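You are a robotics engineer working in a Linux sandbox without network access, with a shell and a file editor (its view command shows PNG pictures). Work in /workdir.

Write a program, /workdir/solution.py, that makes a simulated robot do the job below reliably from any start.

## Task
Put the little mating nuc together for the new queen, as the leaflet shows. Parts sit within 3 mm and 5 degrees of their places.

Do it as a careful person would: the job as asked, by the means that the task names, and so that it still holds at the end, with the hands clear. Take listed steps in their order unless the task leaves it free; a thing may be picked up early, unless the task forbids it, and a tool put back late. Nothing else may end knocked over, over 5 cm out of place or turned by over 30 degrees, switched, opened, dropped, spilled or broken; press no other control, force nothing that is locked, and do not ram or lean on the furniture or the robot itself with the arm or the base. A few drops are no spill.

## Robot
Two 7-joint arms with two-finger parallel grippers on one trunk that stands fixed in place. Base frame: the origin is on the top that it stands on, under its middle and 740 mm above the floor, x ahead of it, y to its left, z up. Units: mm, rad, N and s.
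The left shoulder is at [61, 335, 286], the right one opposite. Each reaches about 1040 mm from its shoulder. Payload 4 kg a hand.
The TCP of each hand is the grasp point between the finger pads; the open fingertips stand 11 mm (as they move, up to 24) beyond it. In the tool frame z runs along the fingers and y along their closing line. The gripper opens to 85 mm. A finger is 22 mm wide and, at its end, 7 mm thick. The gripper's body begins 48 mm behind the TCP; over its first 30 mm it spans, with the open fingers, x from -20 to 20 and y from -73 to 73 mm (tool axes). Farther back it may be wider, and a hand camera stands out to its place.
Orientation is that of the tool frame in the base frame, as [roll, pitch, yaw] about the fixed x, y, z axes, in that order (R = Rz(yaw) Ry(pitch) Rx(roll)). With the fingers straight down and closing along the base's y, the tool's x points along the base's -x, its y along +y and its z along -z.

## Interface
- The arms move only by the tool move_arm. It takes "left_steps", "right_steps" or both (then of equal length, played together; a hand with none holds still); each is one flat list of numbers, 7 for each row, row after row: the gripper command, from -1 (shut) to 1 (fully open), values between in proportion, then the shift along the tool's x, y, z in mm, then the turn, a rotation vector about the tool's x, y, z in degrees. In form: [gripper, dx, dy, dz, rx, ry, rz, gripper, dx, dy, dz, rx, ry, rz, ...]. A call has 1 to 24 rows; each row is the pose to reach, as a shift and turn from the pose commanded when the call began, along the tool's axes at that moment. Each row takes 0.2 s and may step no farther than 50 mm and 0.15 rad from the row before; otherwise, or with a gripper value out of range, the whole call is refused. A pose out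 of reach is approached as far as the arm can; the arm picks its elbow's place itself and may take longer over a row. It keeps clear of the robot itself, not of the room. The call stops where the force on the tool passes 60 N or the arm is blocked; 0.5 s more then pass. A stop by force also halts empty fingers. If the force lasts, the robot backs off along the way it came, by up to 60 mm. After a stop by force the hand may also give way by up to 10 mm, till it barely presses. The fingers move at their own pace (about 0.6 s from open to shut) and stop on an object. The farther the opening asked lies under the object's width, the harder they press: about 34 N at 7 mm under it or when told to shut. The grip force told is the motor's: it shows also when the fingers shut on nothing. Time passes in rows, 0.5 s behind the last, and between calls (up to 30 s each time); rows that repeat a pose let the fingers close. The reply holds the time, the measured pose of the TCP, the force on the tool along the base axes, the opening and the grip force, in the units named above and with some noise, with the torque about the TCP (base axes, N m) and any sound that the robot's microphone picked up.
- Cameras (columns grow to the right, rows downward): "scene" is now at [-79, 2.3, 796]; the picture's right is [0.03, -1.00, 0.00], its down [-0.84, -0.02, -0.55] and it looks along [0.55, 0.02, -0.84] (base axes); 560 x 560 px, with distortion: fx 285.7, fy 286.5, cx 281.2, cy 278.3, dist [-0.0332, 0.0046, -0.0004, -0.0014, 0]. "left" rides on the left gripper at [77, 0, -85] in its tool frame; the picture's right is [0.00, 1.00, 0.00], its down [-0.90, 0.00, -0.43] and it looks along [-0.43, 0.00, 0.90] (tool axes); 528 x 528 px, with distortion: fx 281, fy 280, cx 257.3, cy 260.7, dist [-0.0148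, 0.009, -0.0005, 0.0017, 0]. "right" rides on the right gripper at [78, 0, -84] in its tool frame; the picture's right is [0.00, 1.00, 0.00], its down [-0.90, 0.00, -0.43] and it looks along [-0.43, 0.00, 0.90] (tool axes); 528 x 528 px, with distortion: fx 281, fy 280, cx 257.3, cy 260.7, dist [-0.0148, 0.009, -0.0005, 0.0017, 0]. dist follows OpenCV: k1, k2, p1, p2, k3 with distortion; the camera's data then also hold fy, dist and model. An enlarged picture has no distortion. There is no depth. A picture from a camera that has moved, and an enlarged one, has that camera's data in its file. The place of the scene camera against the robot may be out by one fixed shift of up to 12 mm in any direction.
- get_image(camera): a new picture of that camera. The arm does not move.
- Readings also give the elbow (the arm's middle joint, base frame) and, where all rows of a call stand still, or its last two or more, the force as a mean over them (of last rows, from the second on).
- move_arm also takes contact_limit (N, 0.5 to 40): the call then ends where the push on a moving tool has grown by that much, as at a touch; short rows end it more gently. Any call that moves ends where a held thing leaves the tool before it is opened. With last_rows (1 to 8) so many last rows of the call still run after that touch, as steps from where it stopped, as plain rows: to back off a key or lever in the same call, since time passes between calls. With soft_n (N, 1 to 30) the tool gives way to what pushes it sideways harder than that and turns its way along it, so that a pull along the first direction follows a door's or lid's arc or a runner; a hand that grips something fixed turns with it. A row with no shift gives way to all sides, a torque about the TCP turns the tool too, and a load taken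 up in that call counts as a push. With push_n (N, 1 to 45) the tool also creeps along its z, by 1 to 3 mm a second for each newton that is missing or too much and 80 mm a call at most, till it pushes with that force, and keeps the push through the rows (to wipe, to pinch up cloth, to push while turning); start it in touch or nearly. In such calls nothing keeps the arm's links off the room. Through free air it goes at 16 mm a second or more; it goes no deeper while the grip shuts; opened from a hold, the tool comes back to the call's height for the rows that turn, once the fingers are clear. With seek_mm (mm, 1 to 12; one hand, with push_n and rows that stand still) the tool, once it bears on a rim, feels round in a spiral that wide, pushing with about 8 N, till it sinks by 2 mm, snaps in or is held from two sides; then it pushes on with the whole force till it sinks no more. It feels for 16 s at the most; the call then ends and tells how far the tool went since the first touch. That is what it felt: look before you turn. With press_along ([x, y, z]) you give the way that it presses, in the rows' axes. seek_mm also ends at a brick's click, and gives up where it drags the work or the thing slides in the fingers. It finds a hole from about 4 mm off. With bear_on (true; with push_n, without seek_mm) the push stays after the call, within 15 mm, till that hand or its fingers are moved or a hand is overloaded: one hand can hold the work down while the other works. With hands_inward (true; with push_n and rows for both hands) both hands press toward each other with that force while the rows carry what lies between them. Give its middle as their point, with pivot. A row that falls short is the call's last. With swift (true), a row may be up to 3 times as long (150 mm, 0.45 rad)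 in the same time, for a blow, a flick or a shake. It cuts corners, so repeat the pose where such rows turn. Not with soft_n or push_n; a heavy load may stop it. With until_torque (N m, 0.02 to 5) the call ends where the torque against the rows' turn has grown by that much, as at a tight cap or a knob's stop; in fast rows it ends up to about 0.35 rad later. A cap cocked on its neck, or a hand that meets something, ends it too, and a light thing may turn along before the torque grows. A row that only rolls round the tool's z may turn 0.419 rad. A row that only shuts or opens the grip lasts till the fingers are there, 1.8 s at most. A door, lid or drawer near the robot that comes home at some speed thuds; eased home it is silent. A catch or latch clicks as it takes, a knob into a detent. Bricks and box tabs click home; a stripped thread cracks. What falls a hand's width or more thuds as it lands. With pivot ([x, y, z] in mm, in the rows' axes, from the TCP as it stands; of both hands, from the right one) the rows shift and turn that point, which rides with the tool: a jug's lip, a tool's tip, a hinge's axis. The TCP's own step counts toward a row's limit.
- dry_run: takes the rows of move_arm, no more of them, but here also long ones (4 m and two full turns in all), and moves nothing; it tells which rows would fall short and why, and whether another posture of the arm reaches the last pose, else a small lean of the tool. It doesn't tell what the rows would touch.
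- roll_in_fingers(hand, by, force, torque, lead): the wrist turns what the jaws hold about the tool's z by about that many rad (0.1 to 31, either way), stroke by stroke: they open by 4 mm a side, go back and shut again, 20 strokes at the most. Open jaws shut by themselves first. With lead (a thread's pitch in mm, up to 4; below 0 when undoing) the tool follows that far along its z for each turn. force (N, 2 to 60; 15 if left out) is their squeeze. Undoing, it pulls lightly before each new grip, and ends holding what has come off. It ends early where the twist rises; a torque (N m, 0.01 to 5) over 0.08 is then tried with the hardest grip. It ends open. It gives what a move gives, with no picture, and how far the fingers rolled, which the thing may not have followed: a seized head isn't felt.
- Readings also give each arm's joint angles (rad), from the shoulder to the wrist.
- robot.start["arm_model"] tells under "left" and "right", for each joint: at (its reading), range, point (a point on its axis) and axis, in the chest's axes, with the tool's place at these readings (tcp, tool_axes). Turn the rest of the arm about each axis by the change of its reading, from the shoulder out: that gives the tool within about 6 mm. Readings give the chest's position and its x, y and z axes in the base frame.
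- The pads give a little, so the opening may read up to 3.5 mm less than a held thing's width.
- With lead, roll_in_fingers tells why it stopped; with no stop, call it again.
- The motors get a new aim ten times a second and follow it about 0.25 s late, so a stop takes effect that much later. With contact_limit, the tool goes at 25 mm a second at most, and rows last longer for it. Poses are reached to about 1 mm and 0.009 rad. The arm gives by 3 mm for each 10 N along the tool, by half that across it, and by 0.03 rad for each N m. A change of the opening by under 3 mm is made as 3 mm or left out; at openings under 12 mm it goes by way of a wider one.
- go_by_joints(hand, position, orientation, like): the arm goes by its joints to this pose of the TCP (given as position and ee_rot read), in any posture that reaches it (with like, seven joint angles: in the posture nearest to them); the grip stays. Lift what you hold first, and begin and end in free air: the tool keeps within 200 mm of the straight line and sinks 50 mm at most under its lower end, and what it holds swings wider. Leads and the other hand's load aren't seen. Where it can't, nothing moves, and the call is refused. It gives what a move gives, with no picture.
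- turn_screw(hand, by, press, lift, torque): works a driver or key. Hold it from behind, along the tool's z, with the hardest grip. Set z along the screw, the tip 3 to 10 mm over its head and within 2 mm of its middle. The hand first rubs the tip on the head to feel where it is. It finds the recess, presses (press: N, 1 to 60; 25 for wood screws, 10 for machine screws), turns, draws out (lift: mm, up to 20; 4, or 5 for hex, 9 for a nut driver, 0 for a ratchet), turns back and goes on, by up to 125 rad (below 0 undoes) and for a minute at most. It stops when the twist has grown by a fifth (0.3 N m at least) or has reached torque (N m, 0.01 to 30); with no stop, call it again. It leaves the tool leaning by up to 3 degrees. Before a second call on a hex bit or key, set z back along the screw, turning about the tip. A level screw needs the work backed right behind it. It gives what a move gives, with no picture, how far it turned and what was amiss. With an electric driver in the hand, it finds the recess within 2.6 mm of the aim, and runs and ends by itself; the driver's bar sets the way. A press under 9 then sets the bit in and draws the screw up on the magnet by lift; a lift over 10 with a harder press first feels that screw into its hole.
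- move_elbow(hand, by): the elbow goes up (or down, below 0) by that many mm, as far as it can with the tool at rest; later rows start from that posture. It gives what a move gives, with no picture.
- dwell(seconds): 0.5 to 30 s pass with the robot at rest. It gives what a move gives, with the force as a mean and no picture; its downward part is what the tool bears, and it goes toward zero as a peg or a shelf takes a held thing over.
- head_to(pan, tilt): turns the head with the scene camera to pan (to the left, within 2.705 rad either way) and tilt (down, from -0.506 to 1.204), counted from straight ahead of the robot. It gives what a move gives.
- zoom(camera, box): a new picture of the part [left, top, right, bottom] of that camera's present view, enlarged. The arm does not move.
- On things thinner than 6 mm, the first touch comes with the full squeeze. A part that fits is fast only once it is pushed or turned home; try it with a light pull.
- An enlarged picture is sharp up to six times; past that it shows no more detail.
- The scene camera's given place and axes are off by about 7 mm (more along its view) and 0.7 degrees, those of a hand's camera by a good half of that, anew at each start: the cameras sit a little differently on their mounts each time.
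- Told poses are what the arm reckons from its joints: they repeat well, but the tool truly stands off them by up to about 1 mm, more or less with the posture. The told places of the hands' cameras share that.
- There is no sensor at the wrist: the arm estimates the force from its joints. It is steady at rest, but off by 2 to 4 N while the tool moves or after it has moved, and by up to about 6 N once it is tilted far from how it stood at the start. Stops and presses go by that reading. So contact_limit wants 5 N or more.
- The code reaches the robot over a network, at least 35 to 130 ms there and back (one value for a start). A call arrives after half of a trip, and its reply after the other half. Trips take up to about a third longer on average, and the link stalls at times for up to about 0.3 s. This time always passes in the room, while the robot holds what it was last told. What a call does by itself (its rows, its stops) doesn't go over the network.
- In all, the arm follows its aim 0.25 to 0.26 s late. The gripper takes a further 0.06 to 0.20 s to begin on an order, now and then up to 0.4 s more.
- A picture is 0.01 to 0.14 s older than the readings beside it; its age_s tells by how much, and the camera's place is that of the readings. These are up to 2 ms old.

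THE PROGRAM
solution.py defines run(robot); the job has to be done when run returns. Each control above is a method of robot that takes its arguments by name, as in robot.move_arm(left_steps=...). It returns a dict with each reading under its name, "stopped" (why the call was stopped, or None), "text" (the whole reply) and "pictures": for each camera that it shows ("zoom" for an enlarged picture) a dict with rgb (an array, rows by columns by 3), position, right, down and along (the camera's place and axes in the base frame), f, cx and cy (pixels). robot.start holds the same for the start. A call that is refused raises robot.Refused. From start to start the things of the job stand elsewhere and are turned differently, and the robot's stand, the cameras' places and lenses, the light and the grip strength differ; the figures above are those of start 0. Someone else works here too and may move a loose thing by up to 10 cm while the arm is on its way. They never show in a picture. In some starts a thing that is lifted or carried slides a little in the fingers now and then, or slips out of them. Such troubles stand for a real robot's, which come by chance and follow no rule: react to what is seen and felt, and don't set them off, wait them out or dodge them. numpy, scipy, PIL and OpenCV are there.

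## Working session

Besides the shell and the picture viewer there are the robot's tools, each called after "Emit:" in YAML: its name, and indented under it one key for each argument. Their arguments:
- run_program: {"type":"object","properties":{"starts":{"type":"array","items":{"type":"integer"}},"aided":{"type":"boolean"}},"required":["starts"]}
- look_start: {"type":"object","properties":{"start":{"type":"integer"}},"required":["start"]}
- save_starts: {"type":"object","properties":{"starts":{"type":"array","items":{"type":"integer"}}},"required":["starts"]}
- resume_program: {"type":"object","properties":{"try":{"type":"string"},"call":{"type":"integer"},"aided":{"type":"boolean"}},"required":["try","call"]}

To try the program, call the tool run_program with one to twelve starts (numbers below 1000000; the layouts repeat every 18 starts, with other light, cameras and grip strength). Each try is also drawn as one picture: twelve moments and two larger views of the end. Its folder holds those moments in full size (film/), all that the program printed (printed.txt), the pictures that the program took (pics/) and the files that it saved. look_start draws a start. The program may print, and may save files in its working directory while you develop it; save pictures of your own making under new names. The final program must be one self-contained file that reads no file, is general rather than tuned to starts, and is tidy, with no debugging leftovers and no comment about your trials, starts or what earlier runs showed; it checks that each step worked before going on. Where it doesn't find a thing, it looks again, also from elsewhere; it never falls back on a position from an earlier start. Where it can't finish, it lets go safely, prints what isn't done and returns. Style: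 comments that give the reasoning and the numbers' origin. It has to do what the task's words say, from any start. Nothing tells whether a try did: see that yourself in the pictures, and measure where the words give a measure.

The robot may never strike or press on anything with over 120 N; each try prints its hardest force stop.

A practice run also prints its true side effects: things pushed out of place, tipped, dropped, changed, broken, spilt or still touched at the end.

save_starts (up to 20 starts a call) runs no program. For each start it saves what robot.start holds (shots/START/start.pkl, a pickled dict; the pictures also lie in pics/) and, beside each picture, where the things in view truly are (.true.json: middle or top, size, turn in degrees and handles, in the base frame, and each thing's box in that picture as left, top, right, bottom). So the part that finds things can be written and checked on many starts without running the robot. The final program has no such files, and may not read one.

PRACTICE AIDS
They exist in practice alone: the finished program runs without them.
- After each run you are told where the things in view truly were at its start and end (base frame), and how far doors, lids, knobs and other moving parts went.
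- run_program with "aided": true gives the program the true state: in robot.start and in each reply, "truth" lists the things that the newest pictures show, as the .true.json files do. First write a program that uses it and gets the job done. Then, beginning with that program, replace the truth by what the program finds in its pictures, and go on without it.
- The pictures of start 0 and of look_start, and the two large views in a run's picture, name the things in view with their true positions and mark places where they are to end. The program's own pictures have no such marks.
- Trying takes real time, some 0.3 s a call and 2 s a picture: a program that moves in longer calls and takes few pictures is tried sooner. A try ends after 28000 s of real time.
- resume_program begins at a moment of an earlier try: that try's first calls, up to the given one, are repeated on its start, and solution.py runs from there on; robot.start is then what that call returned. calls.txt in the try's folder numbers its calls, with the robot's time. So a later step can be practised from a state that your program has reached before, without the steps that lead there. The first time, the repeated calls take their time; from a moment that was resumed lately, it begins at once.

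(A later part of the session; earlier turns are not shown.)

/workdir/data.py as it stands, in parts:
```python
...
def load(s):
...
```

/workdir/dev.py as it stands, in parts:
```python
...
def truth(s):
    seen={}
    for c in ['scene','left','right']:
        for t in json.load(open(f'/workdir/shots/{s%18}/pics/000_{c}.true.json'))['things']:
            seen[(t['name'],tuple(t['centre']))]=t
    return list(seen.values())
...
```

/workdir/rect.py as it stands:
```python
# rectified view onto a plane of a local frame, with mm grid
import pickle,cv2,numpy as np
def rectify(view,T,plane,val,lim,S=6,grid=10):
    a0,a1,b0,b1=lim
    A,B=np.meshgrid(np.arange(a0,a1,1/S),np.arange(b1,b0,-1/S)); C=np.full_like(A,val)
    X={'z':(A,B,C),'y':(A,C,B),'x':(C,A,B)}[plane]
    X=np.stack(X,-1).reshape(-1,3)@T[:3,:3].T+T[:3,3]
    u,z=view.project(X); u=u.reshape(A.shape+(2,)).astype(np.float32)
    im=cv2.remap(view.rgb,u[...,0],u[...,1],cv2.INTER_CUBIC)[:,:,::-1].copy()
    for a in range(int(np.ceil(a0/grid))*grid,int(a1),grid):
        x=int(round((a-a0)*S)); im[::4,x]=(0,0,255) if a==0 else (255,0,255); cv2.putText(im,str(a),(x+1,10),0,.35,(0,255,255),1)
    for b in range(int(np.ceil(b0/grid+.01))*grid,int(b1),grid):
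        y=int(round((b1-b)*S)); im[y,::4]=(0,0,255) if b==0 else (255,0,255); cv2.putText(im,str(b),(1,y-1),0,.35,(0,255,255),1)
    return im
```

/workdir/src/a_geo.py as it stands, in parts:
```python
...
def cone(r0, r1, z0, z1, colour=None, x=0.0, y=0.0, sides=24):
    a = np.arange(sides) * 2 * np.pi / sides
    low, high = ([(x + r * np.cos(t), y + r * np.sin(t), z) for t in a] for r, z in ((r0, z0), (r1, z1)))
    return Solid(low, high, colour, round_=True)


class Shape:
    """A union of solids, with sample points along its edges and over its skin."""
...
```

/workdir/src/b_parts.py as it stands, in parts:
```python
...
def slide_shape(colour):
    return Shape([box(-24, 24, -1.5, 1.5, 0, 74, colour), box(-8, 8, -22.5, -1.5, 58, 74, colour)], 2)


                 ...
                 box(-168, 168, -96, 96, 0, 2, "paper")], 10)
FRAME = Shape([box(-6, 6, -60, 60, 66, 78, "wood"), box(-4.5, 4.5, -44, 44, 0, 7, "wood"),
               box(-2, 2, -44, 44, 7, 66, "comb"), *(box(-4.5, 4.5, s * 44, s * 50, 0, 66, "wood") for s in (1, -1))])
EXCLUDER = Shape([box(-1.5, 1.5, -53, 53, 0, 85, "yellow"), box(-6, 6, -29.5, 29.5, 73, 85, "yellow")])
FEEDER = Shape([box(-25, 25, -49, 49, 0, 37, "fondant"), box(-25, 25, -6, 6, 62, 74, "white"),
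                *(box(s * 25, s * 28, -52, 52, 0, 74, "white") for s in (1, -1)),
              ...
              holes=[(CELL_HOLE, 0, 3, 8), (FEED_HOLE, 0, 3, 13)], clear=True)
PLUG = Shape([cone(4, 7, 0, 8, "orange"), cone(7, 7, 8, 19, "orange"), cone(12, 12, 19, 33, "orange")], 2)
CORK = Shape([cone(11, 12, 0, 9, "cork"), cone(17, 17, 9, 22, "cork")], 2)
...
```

```bash
cd /workdir && cat lib0.py lib1.py dimfit.py t8.py && cat solution.py | head -130
```

```text
import numpy as np, cv2, json, pickle, time
from scipy.spatial.transform import Rotation as Rot
def Rof(rpy): return Rot.from_euler('xyz',rpy).as_matrix()
def rpyof(R): return Rot.from_matrix(R).as_euler('xyz')
def Rz(a): return Rot.from_rotvec([0,0,np.radians(a)]).as_matrix()
def Ry(a): return Rot.from_rotvec([0,np.radians(a),0]).as_matrix()
def Rx(a): return Rot.from_rotvec([np.radians(a),0,0]).as_matrix()
DOWN=np.diag([-1.,1,-1])
class Bot:
    def __init__(s,robot):
        s.r=robot; s.last=robot.start; s.grip={'left':1.,'right':1.}; s.n=0
    def pose(s,h): return np.array(s.last[h+'_position']),Rof(s.last[h+'_ee_rot'])
    def go(s,h,p,R,grip=None,step=40,rstep=0.13,**kw):
        if grip is not None: s.grip[h]=grip
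        for it in range(6):
            p0,R0=s.pose(h)
            d=R0.T@(np.array(p)-p0); rv=Rot.from_matrix(R0.T@R).as_rotvec()
            n=max(1,int(np.ceil(max(np.linalg.norm(d)/step,np.linalg.norm(rv)/rstep))))
            rows=[]
            for i in range(1,min(n,24)+1): rows+=[s.grip[h],*(d*i/n),*np.degrees(rv*i/n)]
            s.last=s.r.move_arm(**{h+'_steps':[float(x) for x in rows]},**kw)
            if s.last['stopped']: print('stopped',s.last['stopped']); break
            if n<=24: break
        return s.last
    def save(s,pic,name):
        cv2.imwrite(name+'.png',pic['rgb'][:,:,::-1]); pickle.dump(pic,open(name+'.pkl','wb'))
    def pic(s,cam,name=None):
        r=s.r.get_image(camera=cam); p=r['pictures'][cam]
        if name: s.save(p,name)
        return p
    def zoom(s,cam,box,name=None):
        r=s.r.zoom(camera=cam,box=box); p=r['pictures']['zoom']
        if name: s.save(p,name)
        return p
CAMP=np.array([77.,0,-85])
def proj(p,X):
    d=np.array(X,float)-p['position']; z=d@p['along']
    return np.stack([p['cx']+p['f']*(d@p['right'])/z,p['cy']+p['f']*(d@p['down'])/z],-1)
class Kin:
    def __init__(s,start,h):
        m=start['arm_model'][h]; C=np.array(start['chest axes']).T; c=np.array(start['chest position'])
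        s.at=np.array(m['at']); s.lim=np.array(m['range']); s.pt=np.array(m['point'])@C.T+c; s.ax=np.array(m['axis'])@C.T
        s.ax/=np.linalg.norm(s.ax,axis=1)[:,None]
        s.p=C@np.array(m['tcp'])+c; s.R=Rot.from_matrix(C@np.array(m['tool_axes']).T).as_matrix()
    def fk(s,q):
        R=np.eye(3); t=np.zeros(3); P=[];A=[]
        for i in range(7):
            P.append(R@s.pt[i]+t); A.append(R@s.ax[i])
            Ri=cv2.Rodrigues(s.ax[i]*(q[i]-s.at[i]))[0]
            t=t+R@(s.pt[i]-Ri@s.pt[i]); R=R@Ri
        return R@s.p+t,R@s.R,np.array(P),np.array(A)
def viewpose(target,dist,az,pitch,off=18):
    # az: heading of the view; pitch: lean of tool (+ = fingers point further along heading)
    R=Rz(az)@DOWN@Ry(-pitch)
    a=np.radians(25.5-off); d=R@np.array([-np.sin(a),0,np.cos(a)])
    cam=np.array(target)-dist*d
    return cam-R@CAMP,R
def shot(b,h,name,target,rad):
    p=b.pic(h,name+'_w')
    u=proj(p,target); r=max(44,rad*p['f']/((np.array(target)-p['position'])@p['along']))
    u=np.clip(u,r,528-r)
    return b.zoom(h,[float(x) for x in (u[0]-r,u[1]-r,u[0]+r,u[1]+r)],name)
def kin_ik(K,p,R,q,it=40):
    q=np.array(q,float)
    for i in range(it):
        p0,R0,P,A=K.fk(q)
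        e=np.r_[(p-p0)/300,Rot.from_matrix(R@R0.T).as_rotvec()]
        J=np.vstack([np.cross(A,p0-P).T/300,A.T])
        if np.linalg.norm(e)>.4: e*=.4/np.linalg.norm(e)
        Jp=J.T@np.linalg.inv(J@J.T+1e-3*np.eye(6))
        dq=Jp@e
        if i<it-8: n=np.zeros(7); n[2]=-.3*q[2]; dq+=n-Jp@J@n
        q=q+dq; q[:6]=np.clip(q[:6],K.lim[:6,0]+.1,K.lim[:6,1]-.1)
    q[6]=(q[6]+np.pi)%(2*np.pi)-np.pi
    p0,R0,_,_=K.fk(q)
    return q,np.linalg.norm(p-p0)+100*np.linalg.norm(Rot.from_matrix(R@R0.T).as_rotvec())
def rec(b,cam,name,target=None,rad=None,pic=None):
    if target is None: box=[0,0,528,528]
    else:
        if cam=='scene': p=b.r.start['pictures']['scene']
        else:
            t,R=b.pose(cam); p=dict(position=t+R@CAMP,right=R@[0,1,0],down=R@[-.902,0,-.432],along=R@[-.432,0,.902],f=281,cx=257,cy=261)
        u=proj(p,target); r=min(264,max(44,rad*p['f']/((np.array(target)-p['position'])@p['along']))); u=np.clip(u,r,528-r)
        box=[float(x) for x in (u[0]-r,u[1]-r,u[0]+r,u[1]+r)]
    r=b.r.zoom(camera=cam,box=box); pic=r.pop('pictures')['zoom']
    pickle.dump((pic,cam,r),open(name+'.pk2','wb'))
from dev import *
def edge_table(solids):
    A=[];B=[]
    for s in solids:
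        for a,b,*_ in s.edges(): A.append(a);B.append(b)
    return np.array(A),np.array(B)
def dimfit(make,P,sets,free=None,reaches=(2,1.5,1,1,.7),gap=2.,mounts=None,cams=(),fixpose=(),others=(),sig=2.0):
    """sets: list of (views, thing, sigma6)"""
    free=free or list(P); P0=dict(P); P=dict(P)
    T0=[t.T.copy() for _,t,_ in sets]
    for reach in reaches:
        so=make(P); sh=Shape(so,gap); A,B=edge_table(so); E=sh.edges
        d=B-A; L=np.sum(d*d,1)
        t=np.clip(((E['points'][:,None]-A)*d).sum(2)/L,0,1)
        dist=np.linalg.norm(A+t[...,None]*d-E['points'][:,None],axis=2)+10*(1-np.abs(E['along']@unit(d).T))
        k=dist.argmin(1); t=t[np.arange(len(k)),k][:,None]
        D=[]
        for n in free:
            Q=dict(P);Q[n]+=.01; A2,B2=edge_table(make(Q))
            D.append(((A2[k]*(1-t)+B2[k]*t)-(A[k]*(1-t)+B[k]*t))/.01)
        D=np.stack(D,-1)
        nf=len(free); size=nf+6*len(sets)+6*len(cams); H=np.zeros((size,size));b=np.zeros(size); ws=[]
        for i,(views,th,sg) in enumerate(sets):
            th.shape=sh
            for v in views:
                m=Match(v,th,list(others),reach*1.5)
                if not m.count: continue
                miss,w=m.misses(reach*.6); Jt,Jc=m.gradients(); J=np.zeros((m.count,size)); ws.append(w)
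                g=Jt[:,:3]@th.T[:3,:3]
                J[:,:nf]=np.einsum('ni,nik->nk',g,D[m.numbers]); J[:,nf+6*i:nf+6*i+6]=Jt
                if v.camera in cams: j=nf+6*len(sets)+6*cams.index(v.camera); J[:,j:j+6]=Jc
                w=w/(.3+2*m.mm)**2
                H+=J.T@(J*w[:,None]); b+=J.T@(w*miss)
            bl=np.arange(nf+6*i,nf+6*i+6); H[bl,bl]+=1/np.square(sg); b[bl]+=step_between(th.T,T0[i])/np.square(sg)
        for j,n in enumerate(free): H[j,j]+=1/sig**2; b[j]+=(P0[n]-P[n])/sig**2
        for j,c in enumerate(cams):
            bl=np.arange(6)+nf+6*len(sets)+6*j; sg=np.repeat([3,.006],3); H[bl,bl]+=1/sg**2; b[bl]+=step_between(mounts[c],np.eye(4))/sg**2
        x=np.linalg.solve(H,b); sd=np.sqrt(np.diag(np.linalg.inv(H)))
        for j,n in enumerate(free): P[n]+=x[j]
        for i,(_,th,_) in enumerate(sets): th.T=nudged(th.T@pose(sh.middle),x[nf+6*i:nf+6*i+6])@pose(-sh.middle)
        for j,c in enumerate(cams): s=x[nf+6*len(sets)+6*j:][:6]; mounts[c]=mounts[c]@pose(s[:3],rot(s[3:]))
    print(' '.join(f'{n}={P[n]:.2f}({s:.1f})' for n,s in zip(free,sd)),'share %.2f'%np.concatenate(ws).mean())
    sh=Shape(make(P),gap)
    for _,th,_ in sets: th.shape=sh
    for c in cams: print('  ',c,fmt(mounts[c]))
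    return P
from data import *
import collections
SH={'nuc body':(BODY,9),'comb frame':(FRAME,9),'queen excluder':(EXCLUDER,9),'fondant feeder':(FEEDER,9),'nuc roof':(ROOF,9),'crown board':(CROWN,19),'nuc board':(BOARD,0),'cell plug':(PLUG,None),'feed hole cork':(CORK,22),'entrance slide':(RED,9),'vent slide':(GREEN,9)}
def scene(s):
    L=[]
    for t in truth(s):
        if t['name'] not in SH or t['tilt']>3: continue
        sh,z=SH[t['name']]; T=tpose(t,z if z is not None else t['foot_top_z'][0])
        if sh is BODY: T=T@shift(0,3.8,0)
        if sh in (RED,GREEN): T=T@shift(0,10.5,0)
        L.append(Thing(t['name'],sh,T))
    return L
def startviews(s,m):
    d=pickle.load(open(f'shots/{s}/start.pkl','rb')); return [View(d['pictures'][c],c,*tools_of(d),m) for c in ('left','right','scene')]
if __name__=='__main__':
  R=[]
  for s in range(18):
    L=scene(s); m=newmounts(); vs=startviews(s,m)
    pr={t:(t.T,[.3]*3+[.002]*3) for t in L}
    big=[t for t in L if t.shape in (BODY,BOARD,ROOF,FEEDER,FRAME)]
    fit(vs,big,reaches=(20,12,8,5,3),priors=pr,cameras=['left','right','scene'],mount_sigma=(5,.01))
    if s in (2,4,7,13,1): vs+=load(s).hv
    for i,v in enumerate(vs):
        if v.camera=='scene': continue
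        C=collections.defaultdict(list)
        for t in L:
            sk=t.shape.skin; P=apply(t.T,sk['points']); N=sk['normals']@t.T[:3,:3].T
            ok=(np.sum(N*unit(v.T[:3,3]-P),1)>.3); u=v.project(P)[0]; ok&=v.contains(u); k=np.flatnonzero(ok)
            if not len(k): continue
            k=k[~v.hidden(P[k],L)]
            if not len(k): continue
            c=sample(v.smooth,u[k][:,None])[:,0]
            for j,cc in zip(k,c): C[(str(sk['colour'][j]),'top' if N[j,2]>.7 else 'side')].append(cc)
        for k,c in C.items():
            if len(c)>=6: R.append((s,i,k,np.median(c,0),len(c)))
  pickle.dump(R,open('col.pkl','wb'))
  mat={(s,i):c for s,i,k,c,n in R if k==('mat','top')}
  def feat(c): l=np.log(c+8); return np.array([l[0]-l[1],l[2]-l[1],l.mean()])
  for k in sorted({r[2] for r in R}):
    F=np.array([feat(c) for s,i,kk,c,n in R if kk==k]); Fn=np.array([feat(c)-feat(mat[s,i]) for s,i,kk,c,n in R if kk==k and (s,i) in mat])
    q=lambda F: ' '.join('%5.2f[%5.2f %5.2f]'%tuple(np.percentile(F[:,j],[50,8,92])) for j in range(3))
    print('%-8s%-5s%3d'%(*k,len(F)),q(F),'| rel',q(Fn))
import numpy as np, cv2, json, pickle, time
from scipy.spatial.transform import Rotation as Rot
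def Rof(rpy): return Rot.from_euler('xyz',rpy).as_matrix()
def rpyof(R): return Rot.from_matrix(R).as_euler('xyz')
def Rz(a): return Rot.from_rotvec([0,0,np.radians(a)]).as_matrix()
def Ry(a): return Rot.from_rotvec([0,np.radians(a),0]).as_matrix()
def Rx(a): return Rot.from_rotvec([np.radians(a),0,0]).as_matrix()
DOWN=np.diag([-1.,1,-1])
class Bot:
    def __init__(s,robot):
        s.r=robot; s.last=robot.start; s.grip={'left':1.,'right':1.}; s.n=0
    def pose(s,h): return np.array(s.last[h+'_position']),Rof(s.last[h+'_ee_rot'])
    def go(s,h,p,R,grip=None,step=40,rstep=0.13,**kw):
        if grip is not None: s.grip[h]=grip
        for it in range(6):
            p0,R0=s.pose(h)
            d=R0.T@(np.array(p)-p0); rv=Rot.from_matrix(R0.T@R).as_rotvec()
            n=max(1,int(np.ceil(max(np.linalg.norm(d)/step,np.linalg.norm(rv)/rstep))))
            rows=[]
            for i in range(1,min(n,24)+1): rows+=[s.grip[h],*(d*i/n),*np.degrees(rv*i/n)]
            s.last=s.r.move_arm(**{h+'_steps':[float(x) for x in rows]},**kw)
            if s.last['stopped']: print('stopped',s.last['stopped']); break
            if n<=24: break
        return s.last
    def save(s,pic,name):
        cv2.imwrite(name+'.png',pic['rgb'][:,:,::-1]); pickle.dump(pic,open(name+'.pkl','wb'))
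    def pic(s,cam,name=None):
        r=s.r.get_image(camera=cam); p=r['pictures'][cam]
        if name: s.save(p,name)
        return p
    def zoom(s,cam,box,name=None):
        r=s.r.zoom(camera=cam,box=box); p=r['pictures']['zoom']
        if name: s.save(p,name)
        return p
CAMP=np.array([77.,0,-85])
def proj(p,X):
    d=np.array(X,float)-p['position']; z=d@p['along']
    return np.stack([p['cx']+p['f']*(d@p['right'])/z,p['cy']+p['f']*(d@p['down'])/z],-1)
class Kin:
    def __init__(s,start,h):
        m=start['arm_model'][h]; C=np.array(start['chest axes']).T; c=np.array(start['chest position'])
        s.at=np.array(m['at']); s.lim=np.array(m['range']); s.pt=np.array(m['point'])@C.T+c; s.ax=np.array(m['axis'])@C.T
        s.ax/=np.linalg.norm(s.ax,axis=1)[:,None]
        s.p=C@np.array(m['tcp'])+c; s.R=Rot.from_matrix(C@np.array(m['tool_axes']).T).as_matrix()
    def fk(s,q):
        R=np.eye(3); t=np.zeros(3); P=[];A=[]
        for i in range(7):
            P.append(R@s.pt[i]+t); A.append(R@s.ax[i])
            Ri=cv2.Rodrigues(s.ax[i]*(q[i]-s.at[i]))[0]
            t=t+R@(s.pt[i]-Ri@s.pt[i]); R=R@Ri
        return R@s.p+t,R@s.R,np.array(P),np.array(A)
def viewpose(target,dist,az,pitch,off=18):
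    # az: heading of the view; pitch: lean of tool (+ = fingers point further along heading)
    R=Rz(az)@DOWN@Ry(-pitch)
    a=np.radians(25.5-off); d=R@np.array([-np.sin(a),0,np.cos(a)])
    cam=np.array(target)-dist*d
    return cam-R@CAMP,R
def shot(b,h,name,target,rad):
    p=b.pic(h,name+'_w')
    u=proj(p,target); r=max(44,rad*p['f']/((np.array(target)-p['position'])@p['along']))
    u=np.clip(u,r,528-r)
    return b.zoom(h,[float(x) for x in (u[0]-r,u[1]-r,u[0]+r,u[1]+r)],name)
def kin_ik(K,p,R,q,it=40):
    q=np.array(q,float)
    for i in range(it):
        p0,R0,P,A=K.fk(q)
        e=np.r_[(p-p0)/300,Rot.from_matrix(R@R0.T).as_rotvec()]
        J=np.vstack([np.cross(A,p0-P).T/300,A.T])
        if np.linalg.norm(e)>.4: e*=.4/np.linalg.norm(e)
        Jp=J.T@np.linalg.inv(J@J.T+1e-3*np.eye(6))
        dq=Jp@e
        if i<it-8: n=np.zeros(7); n[2]=-.3*q[2]; dq+=n-Jp@J@n
        q=q+dq; q[:6]=np.clip(q[:6],K.lim[:6,0]+.1,K.lim[:6,1]-.1)
    q[6]=(q[6]+np.pi)%(2*np.pi)-np.pi
    p0,R0,_,_=K.fk(q)
    return q,np.linalg.norm(p-p0)+100*np.linalg.norm(Rot.from_matrix(R@R0.T).as_rotvec())
def rec(b,cam,name,target=None,rad=None,pic=None):
    if target is None: box=[0,0,528,528]
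    else:
        if cam=='scene': p=b.r.start['pictures']['scene']
        else:
            t,R=b.pose(cam); p=dict(position=t+R@CAMP,right=R@[0,1,0],down=R@[-.902,0,-.432],along=R@[-.432,0,.902],f=281,cx=257,cy=261)
        u=proj(p,target); r=min(264,max(44,rad*p['f']/((np.array(target)-p['position'])@p['along']))); u=np.clip(u,r,528-r)
        box=[float(x) for x in (u[0]-r,u[1]-r,u[0]+r,u[1]+r)]
    r=b.r.zoom(camera=cam,box=box); pic=r.pop('pictures')['zoom']
    pickle.dump((pic,cam,r),open(name+'.pk2','wb'))
def run(robot):
    b=Bot(robot)
    def show(tag,h,p=None,R=None):
        r=b.last; P,Q=b.pose(h)
        print(tag,'t%.1f'%r['clock'],np.round(P-(p if p is not None else 0),1),np.round(np.degrees(Rot.from_matrix(Q@R.T).as_rotvec()),2) if R is not None else '',r[h+'_force'],r[h+'_opening'],r[h+'_finger_force'],r['stopped'])
    def snap(name,t,rad):
        rec(b,'left',name,t,rad); pickle.dump({k:v for k,v in b.last.items() if k!='pictures'},open(name+'.rd','wb'))
    RR=Rz(90)@DOWN@Ry(-45); pr=np.array([480,0,330.])
    RL=Rz(90)@DOWN@Ry(70); tgt=pr-RR[:,2]*70
    along=RL@np.array([-.432,0,.902]); up=-(RL@np.array([-.902,0,-.432]))
    pl=tgt-unit(along+.3*up)*290-RL@CAMP
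    b.go('left',pl,RL); show('L','left',pl,RL); print(b.last['left_joint angles'])
    b.go('right',pr,RR); show('R','right',pr,RR); print(b.last['right_joint angles'])
    for g in (1,0,-.72):
        b.last=robot.move_arm(right_steps=[g,0,0,0,0,0,0]); b.grip['right']=g; show('g%.2f'%g,'right',pr,RR); snap('g%d'%(g*100),tgt,130)
    rows=[]
    for i in range(4): rows+=[-.72,0,0,0,0,0,22.5*(i+1)]
    b.last=robot.move_arm(right_steps=rows); R2=RR@Rz(90); show('roll','right',pr,R2); snap('s12',tgt,130)
    b.last=robot.move_arm(right_steps=[1,0,0,0,0,0,0]); snap('s85',tgt,130); b.grip['right']=-.5
    # small moves with tracked command
    p=np.array([400,-230,150.]); R=Rz(135)@DOWN
    b.go('right',p,R); show('at','right',p,R)
    b.last=robot.dwell(seconds=1); show('dwell','right',p,R)
    cum=np.zeros(3)
    for d in ([.5,0,0],[.5,0,0],[-.5,0,0],[-.5,0,0],[0,.3,0],[0,.3,0],[0,-1,0],[0,0,40],[0,0,-40],[0,0,40]):
        cum+=d; b.last=robot.move_arm(right_steps=[-.5,*d,0,0,0]); show(str(d),'right',p+R@cum,R)
    b.last=robot.move_arm(right_steps=[-.5,0,0,0,0,0,.3]); show('rz.3','right',p+R@cum,R)
    b.last=robot.move_arm(right_steps=[-.5,0,0,0,.3,0,0]); show('rx.3','right',p+R@cum,R)
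    b.last=robot.move_arm(right_steps=[-.5,0,0,35,0,0,0,-.5,0,0,70,0,0,0]); show('low','right')
    b.last=robot.move_arm(right_steps=[-.5,0,0,25,0,0,0],contact_limit=6); show('touch','right'); print(b.last['text'][-400:])
    b.last=robot.move_arm(right_steps=[-.5,0,0,0,0,0,0]); show('zero','right')
    b.last=robot.move_arm(right_steps=[-.5,0,0,-10,0,0,0]); show('up10','right')
    b.last=robot.move_arm(right_steps=sum([[-.5,0,0,2*i,0,0,0] for i in range(1,10)],[]),contact_limit=5); show('touch2','right')
    b.last=robot.move_arm(right_steps=[-.5,0,0,-10,0,0,0]); show('up10','right')
    b.last=robot.move_arm(right_steps=sum([[-.5,0,0,-90*i,0,0,0] for i in range(1,4)],[]),swift=True); show('swift','right')
    b.last=robot.move_arm(right_steps=sum([[-.5,30*i,0,0,0,0,15*i] for i in range(1,7)],[]),swift=True); show('swift','right')
    b.last=robot.move_arm(right_steps=[-.5,0,0,0,0,0,0]); show('zero','right')
    print(robot.dry_run(right_steps=[1,0,0,-900,0,0,0]))
def unit(v): return v/np.linalg.norm(v)
```

View /workdir/m.png

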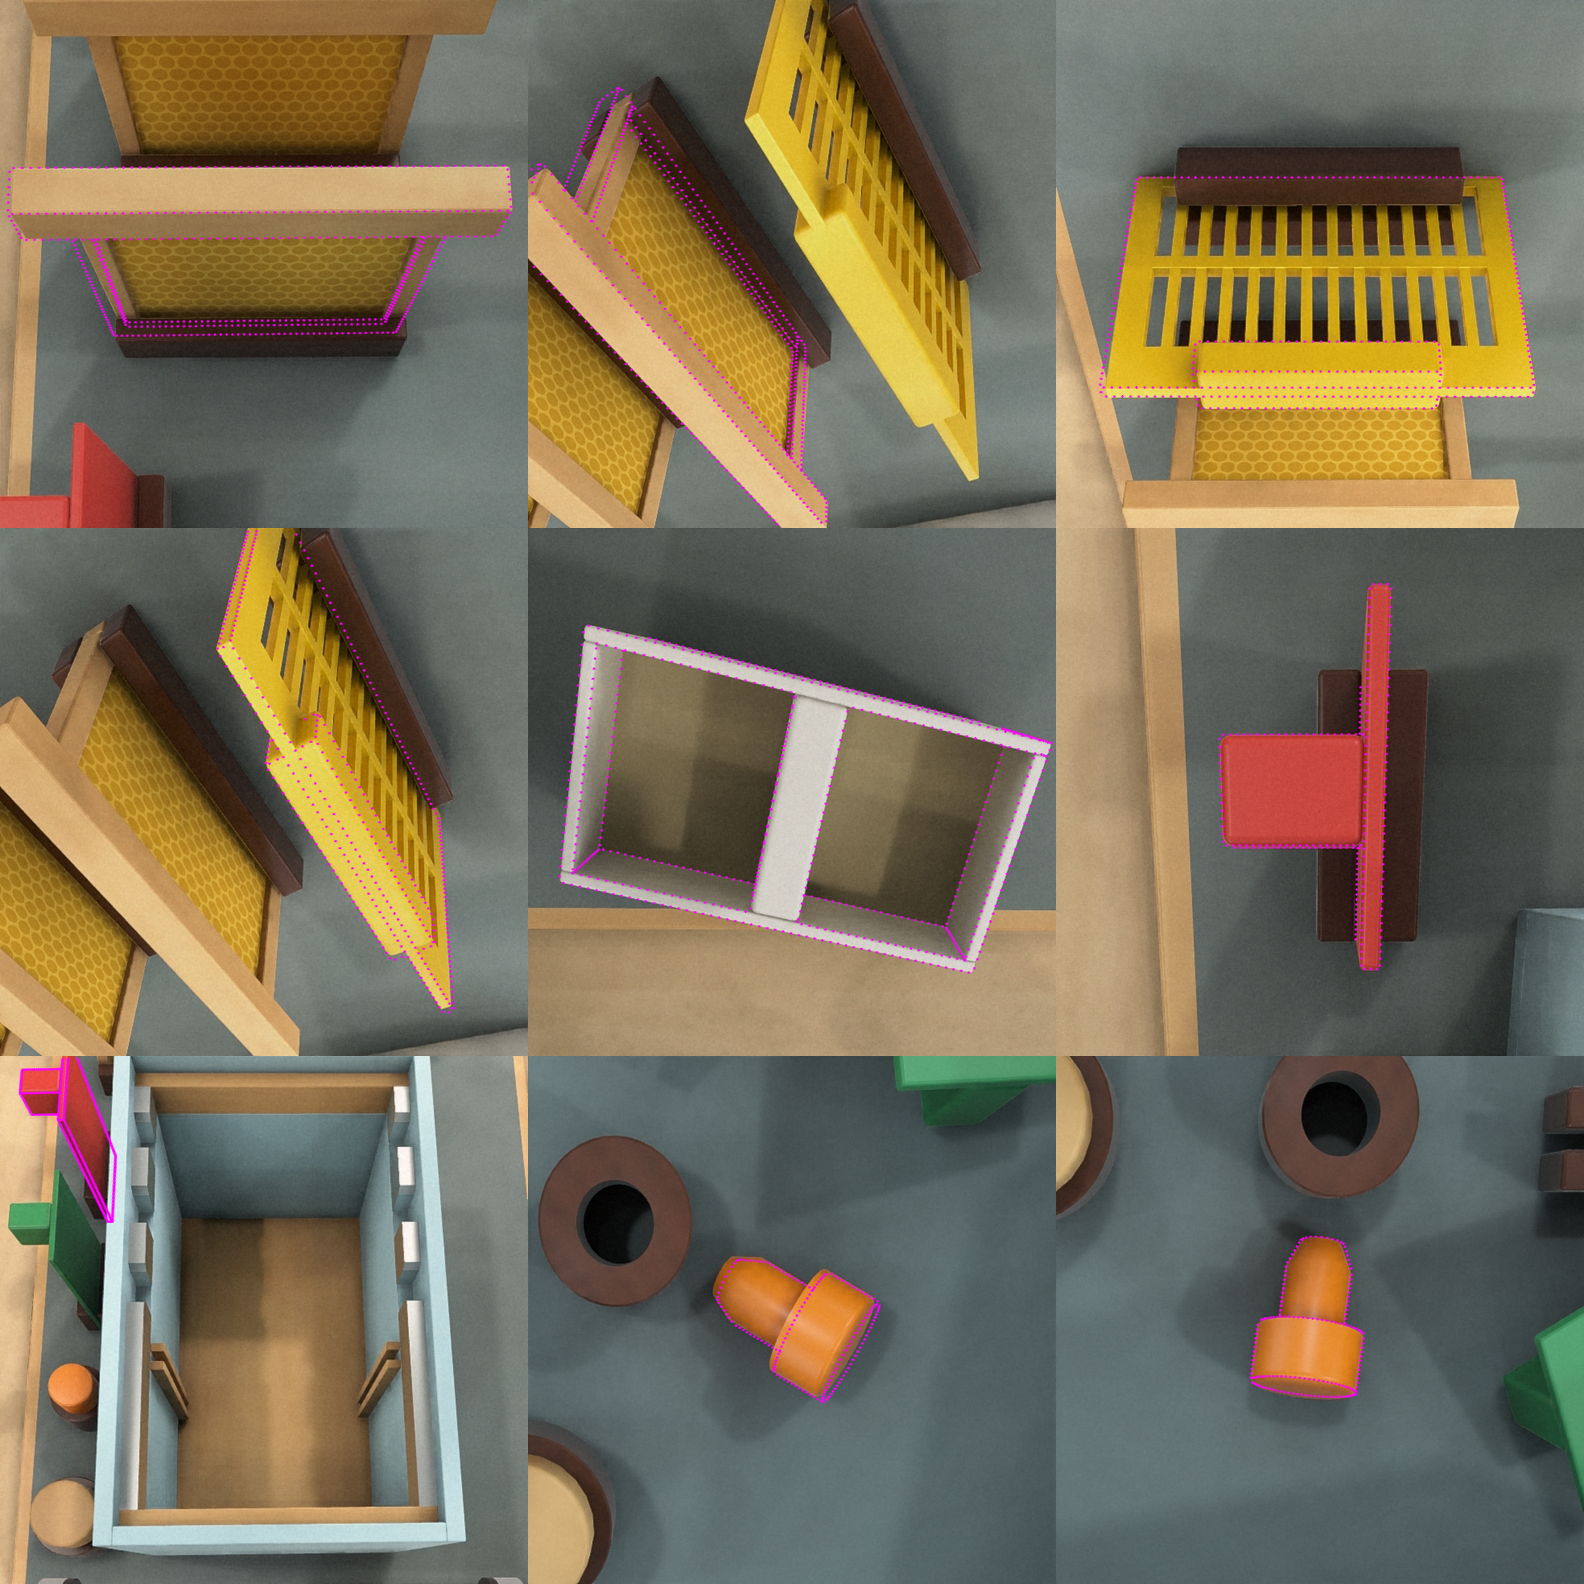

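View /workdir/start0/pics/000_scene.png

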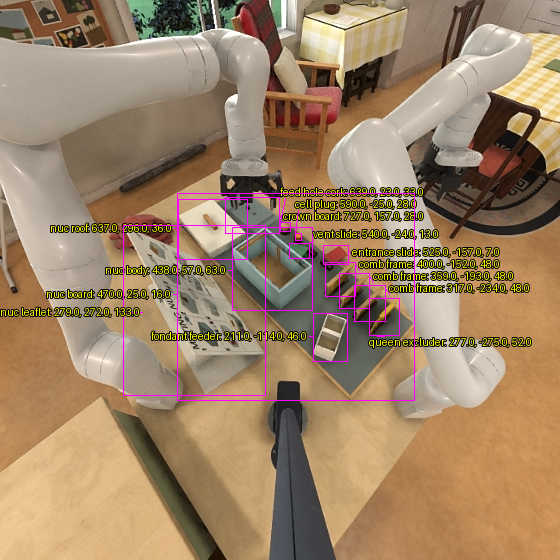

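```bash
cd /workdir && python - <<'E'
import re
s=open('src/b_parts.py').read()
s=s.replace('''box(-8, 8, -22.5, -1.5, 58, 74, colour)''','''box(-7, 7, -22.3, -1.5, 60, 74, colour)''')
s=s.replace('''FRAME = Shape([box(-6, 6, -60, 60, 66, 78, "wood"), box(-4.5, 4.5, -44, 44, 0, 7, "wood"),
               box(-2, 2, -44, 44, 7, 66, "comb"), *(box(-4.5, 4.5, s * 44, s * 50, 0, 66, "wood") for s in (1, -1))])''','''FRAME = Shape([box(-6, 6, -60, 60, 66, 78, "wood"), box(-4, 4, -43, 43, 0, 7, "wood"),
               box(-2, 2, -43, 43, 7, 66, "comb"), *(box(-4, 4, s * 43, s * 48.5, 0, 66, "wood") for s in (1, -1))])''')
s=s.replace('box(-6, 6, -29.5, 29.5, 73, 85, "yellow")','box(-6, 6, -30, 30, 75, 85, "yellow")')
s=s.replace('box(-25, 25, -49, 49, 0, 37, "fondant")','box(-25, 25, -49, 49, 0, 46, "fondant")')
s=s.replace('''PLUG = Shape([cone(4, 7, 0, 8, "orange"), cone(7, 7, 8, 19, "orange"), cone(12, 12, 19, 33, "orange")], 2)''','''PLUG = Shape([cone(5, 7.5, 0, 6, "orange"), cone(7.5, 7.5, 6, 19.5, "orange"), cone(12, 12, 19.5, 33, "orange")], 2)''')
open('src/b_parts.py','w').write(s)
E
python - <<'E'
import sys; sys.path.insert(0,'/workdir')
import os; os.chdir('/workdir')
from dev import *
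d=pickle.load(open('shots/0/start.pkl','rb'))
for h in ('left','right'):
    m=d['arm_model'][h]; print(h,{k:np.round(v,2).tolist() for k,v in m.items()})
print(d.keys()); print({k:(v if k!='rgb' else v.shape) for k,v in d['pictures']['scene'].items()})
for t in truth(0): print(t)
for s in range(18):
    d=pickle.load(open(f'shots/{s}/start.pkl','rb')); print(s,d['left_position'],d['right_position'],d['head pan, tilt'],np.round(d['left_joint angles'],1),np.round(d['right_joint angles'],1))
E
ls runs; ls runs/*/ | head -50
```

```text
002_start1
003_start0
004_start0
005_start1
006_start13
006_start2
006_start4
006_start7
007_start7
runs/002_start1/:
pics

runs/003_start0/:
a.pkl
a.png
calls.txt
film
film.png
pics
printed.txt
solution.py
z00.pkl
z00.png
z01.pkl
z01.png
z02.pkl
z02.png
z10.pkl
z10.png
z11.pkl
z11.png
z12.pkl
z12.png
z20.pkl
z20.png
z21.pkl
z21.png
z22.pkl
z22.png

runs/004_start0/:
a.pkl
a.png
calls.txt
film
film.png
pics
printed.txt
solution.py
z00.pkl
z00.png
z01.pkl
z01.png
z02.pkl
z02.png
z03.pkl
z03.png
z04.pkl
z04.pngTraceback (most recent call last):
  File "<stdin>", line 6, in <module>
    return _wrapfunc(a, 'round', decimals=decimals, out=out)
    return _wrapit(obj, method, *args, **kwds)
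    result = getattr(arr, method)(*args, **kwds)
numpy._core._exceptions._UFuncOutputCastingError: Cannot cast ufunc 'multiply' output from dtype('float64') to dtype('bool') with casting rule 'same_kind'
```

```bash
cd /workdir && python - <<'E'
from dev import *
d=pickle.load(open('shots/0/start.pkl','rb'))
for h in ('left',):
    m=d['arm_model'][h]; print(h,m)
print(d.keys()); print({k:(v if k!='rgb' else v.shape) for k,v in d['pictures']['scene'].items()})
for t in truth(0)[:5]: print(t)
for s in range(0,18,2):
    d=pickle.load(open(f'shots/{s}/start.pkl','rb')); print(s,d['left_position'],d['right_position'],d['head pan, tilt'],np.round(d['left_joint angles'],1),np.round(d['right_joint angles'],1))
E
ls runs/007_start7 runs/006_start2
```

```text
left {'at': [0.21328, 0.38973, -0.48311, 1.39975, 0.18117, 1.39365, 2.44468], 'range': [[-3.05433, 3.05433], [-2.19911, 2.19911], [-3.05433, 3.05433], [0.03491, 2.53073], [-3.05433, 3.05433], [-2.04204, 2.04204], [-3.05433, 3.05433]], 'point': [[60.0, 330.0, -128.3], [61.1, 335.3, 0.0], [140.6, 324.6, 194.6], [214.9, 302.7, 390.4], [368.4, 166.1, 355.2], [448.3, 99.0, 336.8], [448.6, 98.8, 169.3]], 'axis': [[0.0, 0.0, -1.0], [0.2116, 0.9774, 0.0], [0.3713, -0.0804, 0.925], [0.6073, 0.7746, -0.1765], [0.7553, -0.6319, -0.1741], [0.6418, 0.7669, 0.0009], [0.0023, -0.0008, -1.0]], 'slides': [False, False, False, False, False, False, False], 'tcp': [448.9, 98.6, 27.3], 'tool_axes': [[-1.0, 0.0, -0.0023], [0.0, 1.0, -0.0008], [0.0023, -0.0008, -1.0]]}
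dict_keys(['stopped', 'text', 'clock', 'left_position', 'left_ee_rot', 'left_force', 'left_torque', 'left_opening', 'left_finger_force', 'left_joint angles', 'left_elbow', 'right_position', 'right_ee_rot', 'right_force', 'right_torque', 'right_opening', 'right_finger_force', 'right_joint angles', 'right_elbow', 'chest position', 'chest axes', 'head pan, tilt', 'pictures', 'arm_model'])
{'position': array([-79. ,   2.3, 796. ]), 'right': array([ 0.03, -1.  ,  0.  ]), 'down': array([-0.84, -0.02, -0.55]), 'along': array([ 0.55,  0.02, -0.84]), 'f': 285.7, 'cx': 281.2, 'cy': 278.3, 'fy': 286.5, 'dist': array([-0.03,  0.  , -0.  , -0.  ,  0.  ]), 'model': 'radial', 'age_s': 0.045, 'rgb': (560, 560, 3)}
{'name': 'nuc body', 'centre': [438.0, 57.0, 63.0], 'size': [216.0, 144.0, 107.0], 'yaw': 45.0, 'tilt': 0, 'foot_top_z': [9.0, 116.0], 'box': [477, 67, 531, 210]}
{'name': 'queen excluder', 'centre': [277.0, -275.0, 52.0], 'size': [12.0, 106.0, 85.0], 'yaw': 45.0, 'tilt': 2, 'foot_top_z': [9.0, 94.0], 'box': [277, -10, 298, 18]}
{'name': 'fondant feeder', 'centre': [211.0, -114.0, 46.0], 'size': [56.0, 104.0, 74.0], 'yaw': 69.0, 'tilt': 0, 'foot_top_z': [9.0, 83.0]}
{'name': 'comb frame', 'centre': [400.0, -152.0, 48.0], 'size': [12.0, 120.0, 78.0], 'yaw': 45.0, 'tilt': 0, 'foot_top_z': [9.0, 87.0], 'box': [374, 40, 508, 150]}
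{'name': 'comb frame', 'centre': [359.0, -193.0, 48.0], 'size': [12.0, 120.0, 78.0], 'yaw': 45.0, 'tilt': 0, 'foot_top_z': [9.0, 87.0], 'box': [345, -12, 479, 106]}
0 [449.0, 98.7, 312.9] [499.0, -334.9, 312.4] [0.03, 0.995] [ 0.2  0.4 -0.5  1.4  0.2  1.4  2.4] [-2.4 -0.9 -1.3  1.4 -0.9  1.8 -2.3]
2 [433.9, 150.2, 348.2] [498.7, -335.6, 244.4] [0.136, 0.874] [ 0.1  0.3 -0.4  1.4  0.1  1.5  2.6] [-0.7  0.6 -1.1  1.6  0.6  1.3  2.6]
4 [444.8, 116.3, 324.3] [498.8, -335.3, 324.5] [-0.026, 1.044] [ 0.1  0.4 -0.5  1.4  0.2  1.4  2.5] [ 2.3 -0.8  1.5  1.5  0.8  1.7  2.4]
6 [432.5, 155.8, 350.3] [346.3, -147.3, 383.1] [0.023, 1.002] [-0.2  0.4 -1.   1.4  0.3  1.5  2.4] [ 0.2  0.1 -0.4  1.5  0.   1.5  2.5]
8 [435.2, 148.2, 316.8] [498.9, -336.1, 317.2] [0.0, 1.061] [ 0.   0.3 -0.6  1.5  0.2  1.4  2.5] [ 0.6  0.4  1.   1.5 -0.3  1.4 -2.8]
10 [440.7, 131.1, 288.1] [473.2, -268.2, 296.4] [0.003, 0.946] [ 0.   0.4 -0.7  1.5  0.2  1.3  2.4] [-0.6  0.6 -1.3  1.5  0.5  1.4  2.5]
12 [419.0, 187.0, 315.8] [437.3, -142.8, 332.6] [0.23, 0.969] [-0.1  0.2 -0.6  1.6  0.1  1.3  2.6] [-0.   0.3 -0.7  1.4  0.2  1.4  2.5]
14 [425.8, 171.6, 331.8] [363.4, -99.1, 367.9] [0.223, 1.056] [-0.2  0.3 -0.8  1.5  0.2  1.4  2.5] [ 0.3  0.2 -0.4  1.5  0.1  1.5  2.4]
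16 [407.4, 212.1, 361.7] [364.3, -92.6, 360.3] [0.134, 0.789] [-0.6  0.4 -1.4  1.5  0.4  1.6  2.4] [ 0.4  0.2 -0.3  1.5  0.1  1.5  2.4]
runs/006_start2:
L0.pk2
L0z.pk2
L1.pk2
L1_cell.pk2
L1_feed.pk2
L2.pk2
L2_cell.pk2
L2_feed.pk2
R0.pk2
R0z.pk2
R1.pk2
R1_entr.pk2
R2.pk2
R2_entr.pk2
calls.txt
film
film.png
log.pkl
pics
printed.txt
scene.pk2
scene2.pk2
solution.py

runs/007_start7:
calls.txt
film
film.png
g-72.pk2
g-72.rd
g0.pk2
g0.rd
g100.pk2
g100.rd
pics
printed.txt
s12.pk2
s12.rd
s85.pk2
s85.rd
solution.py
```

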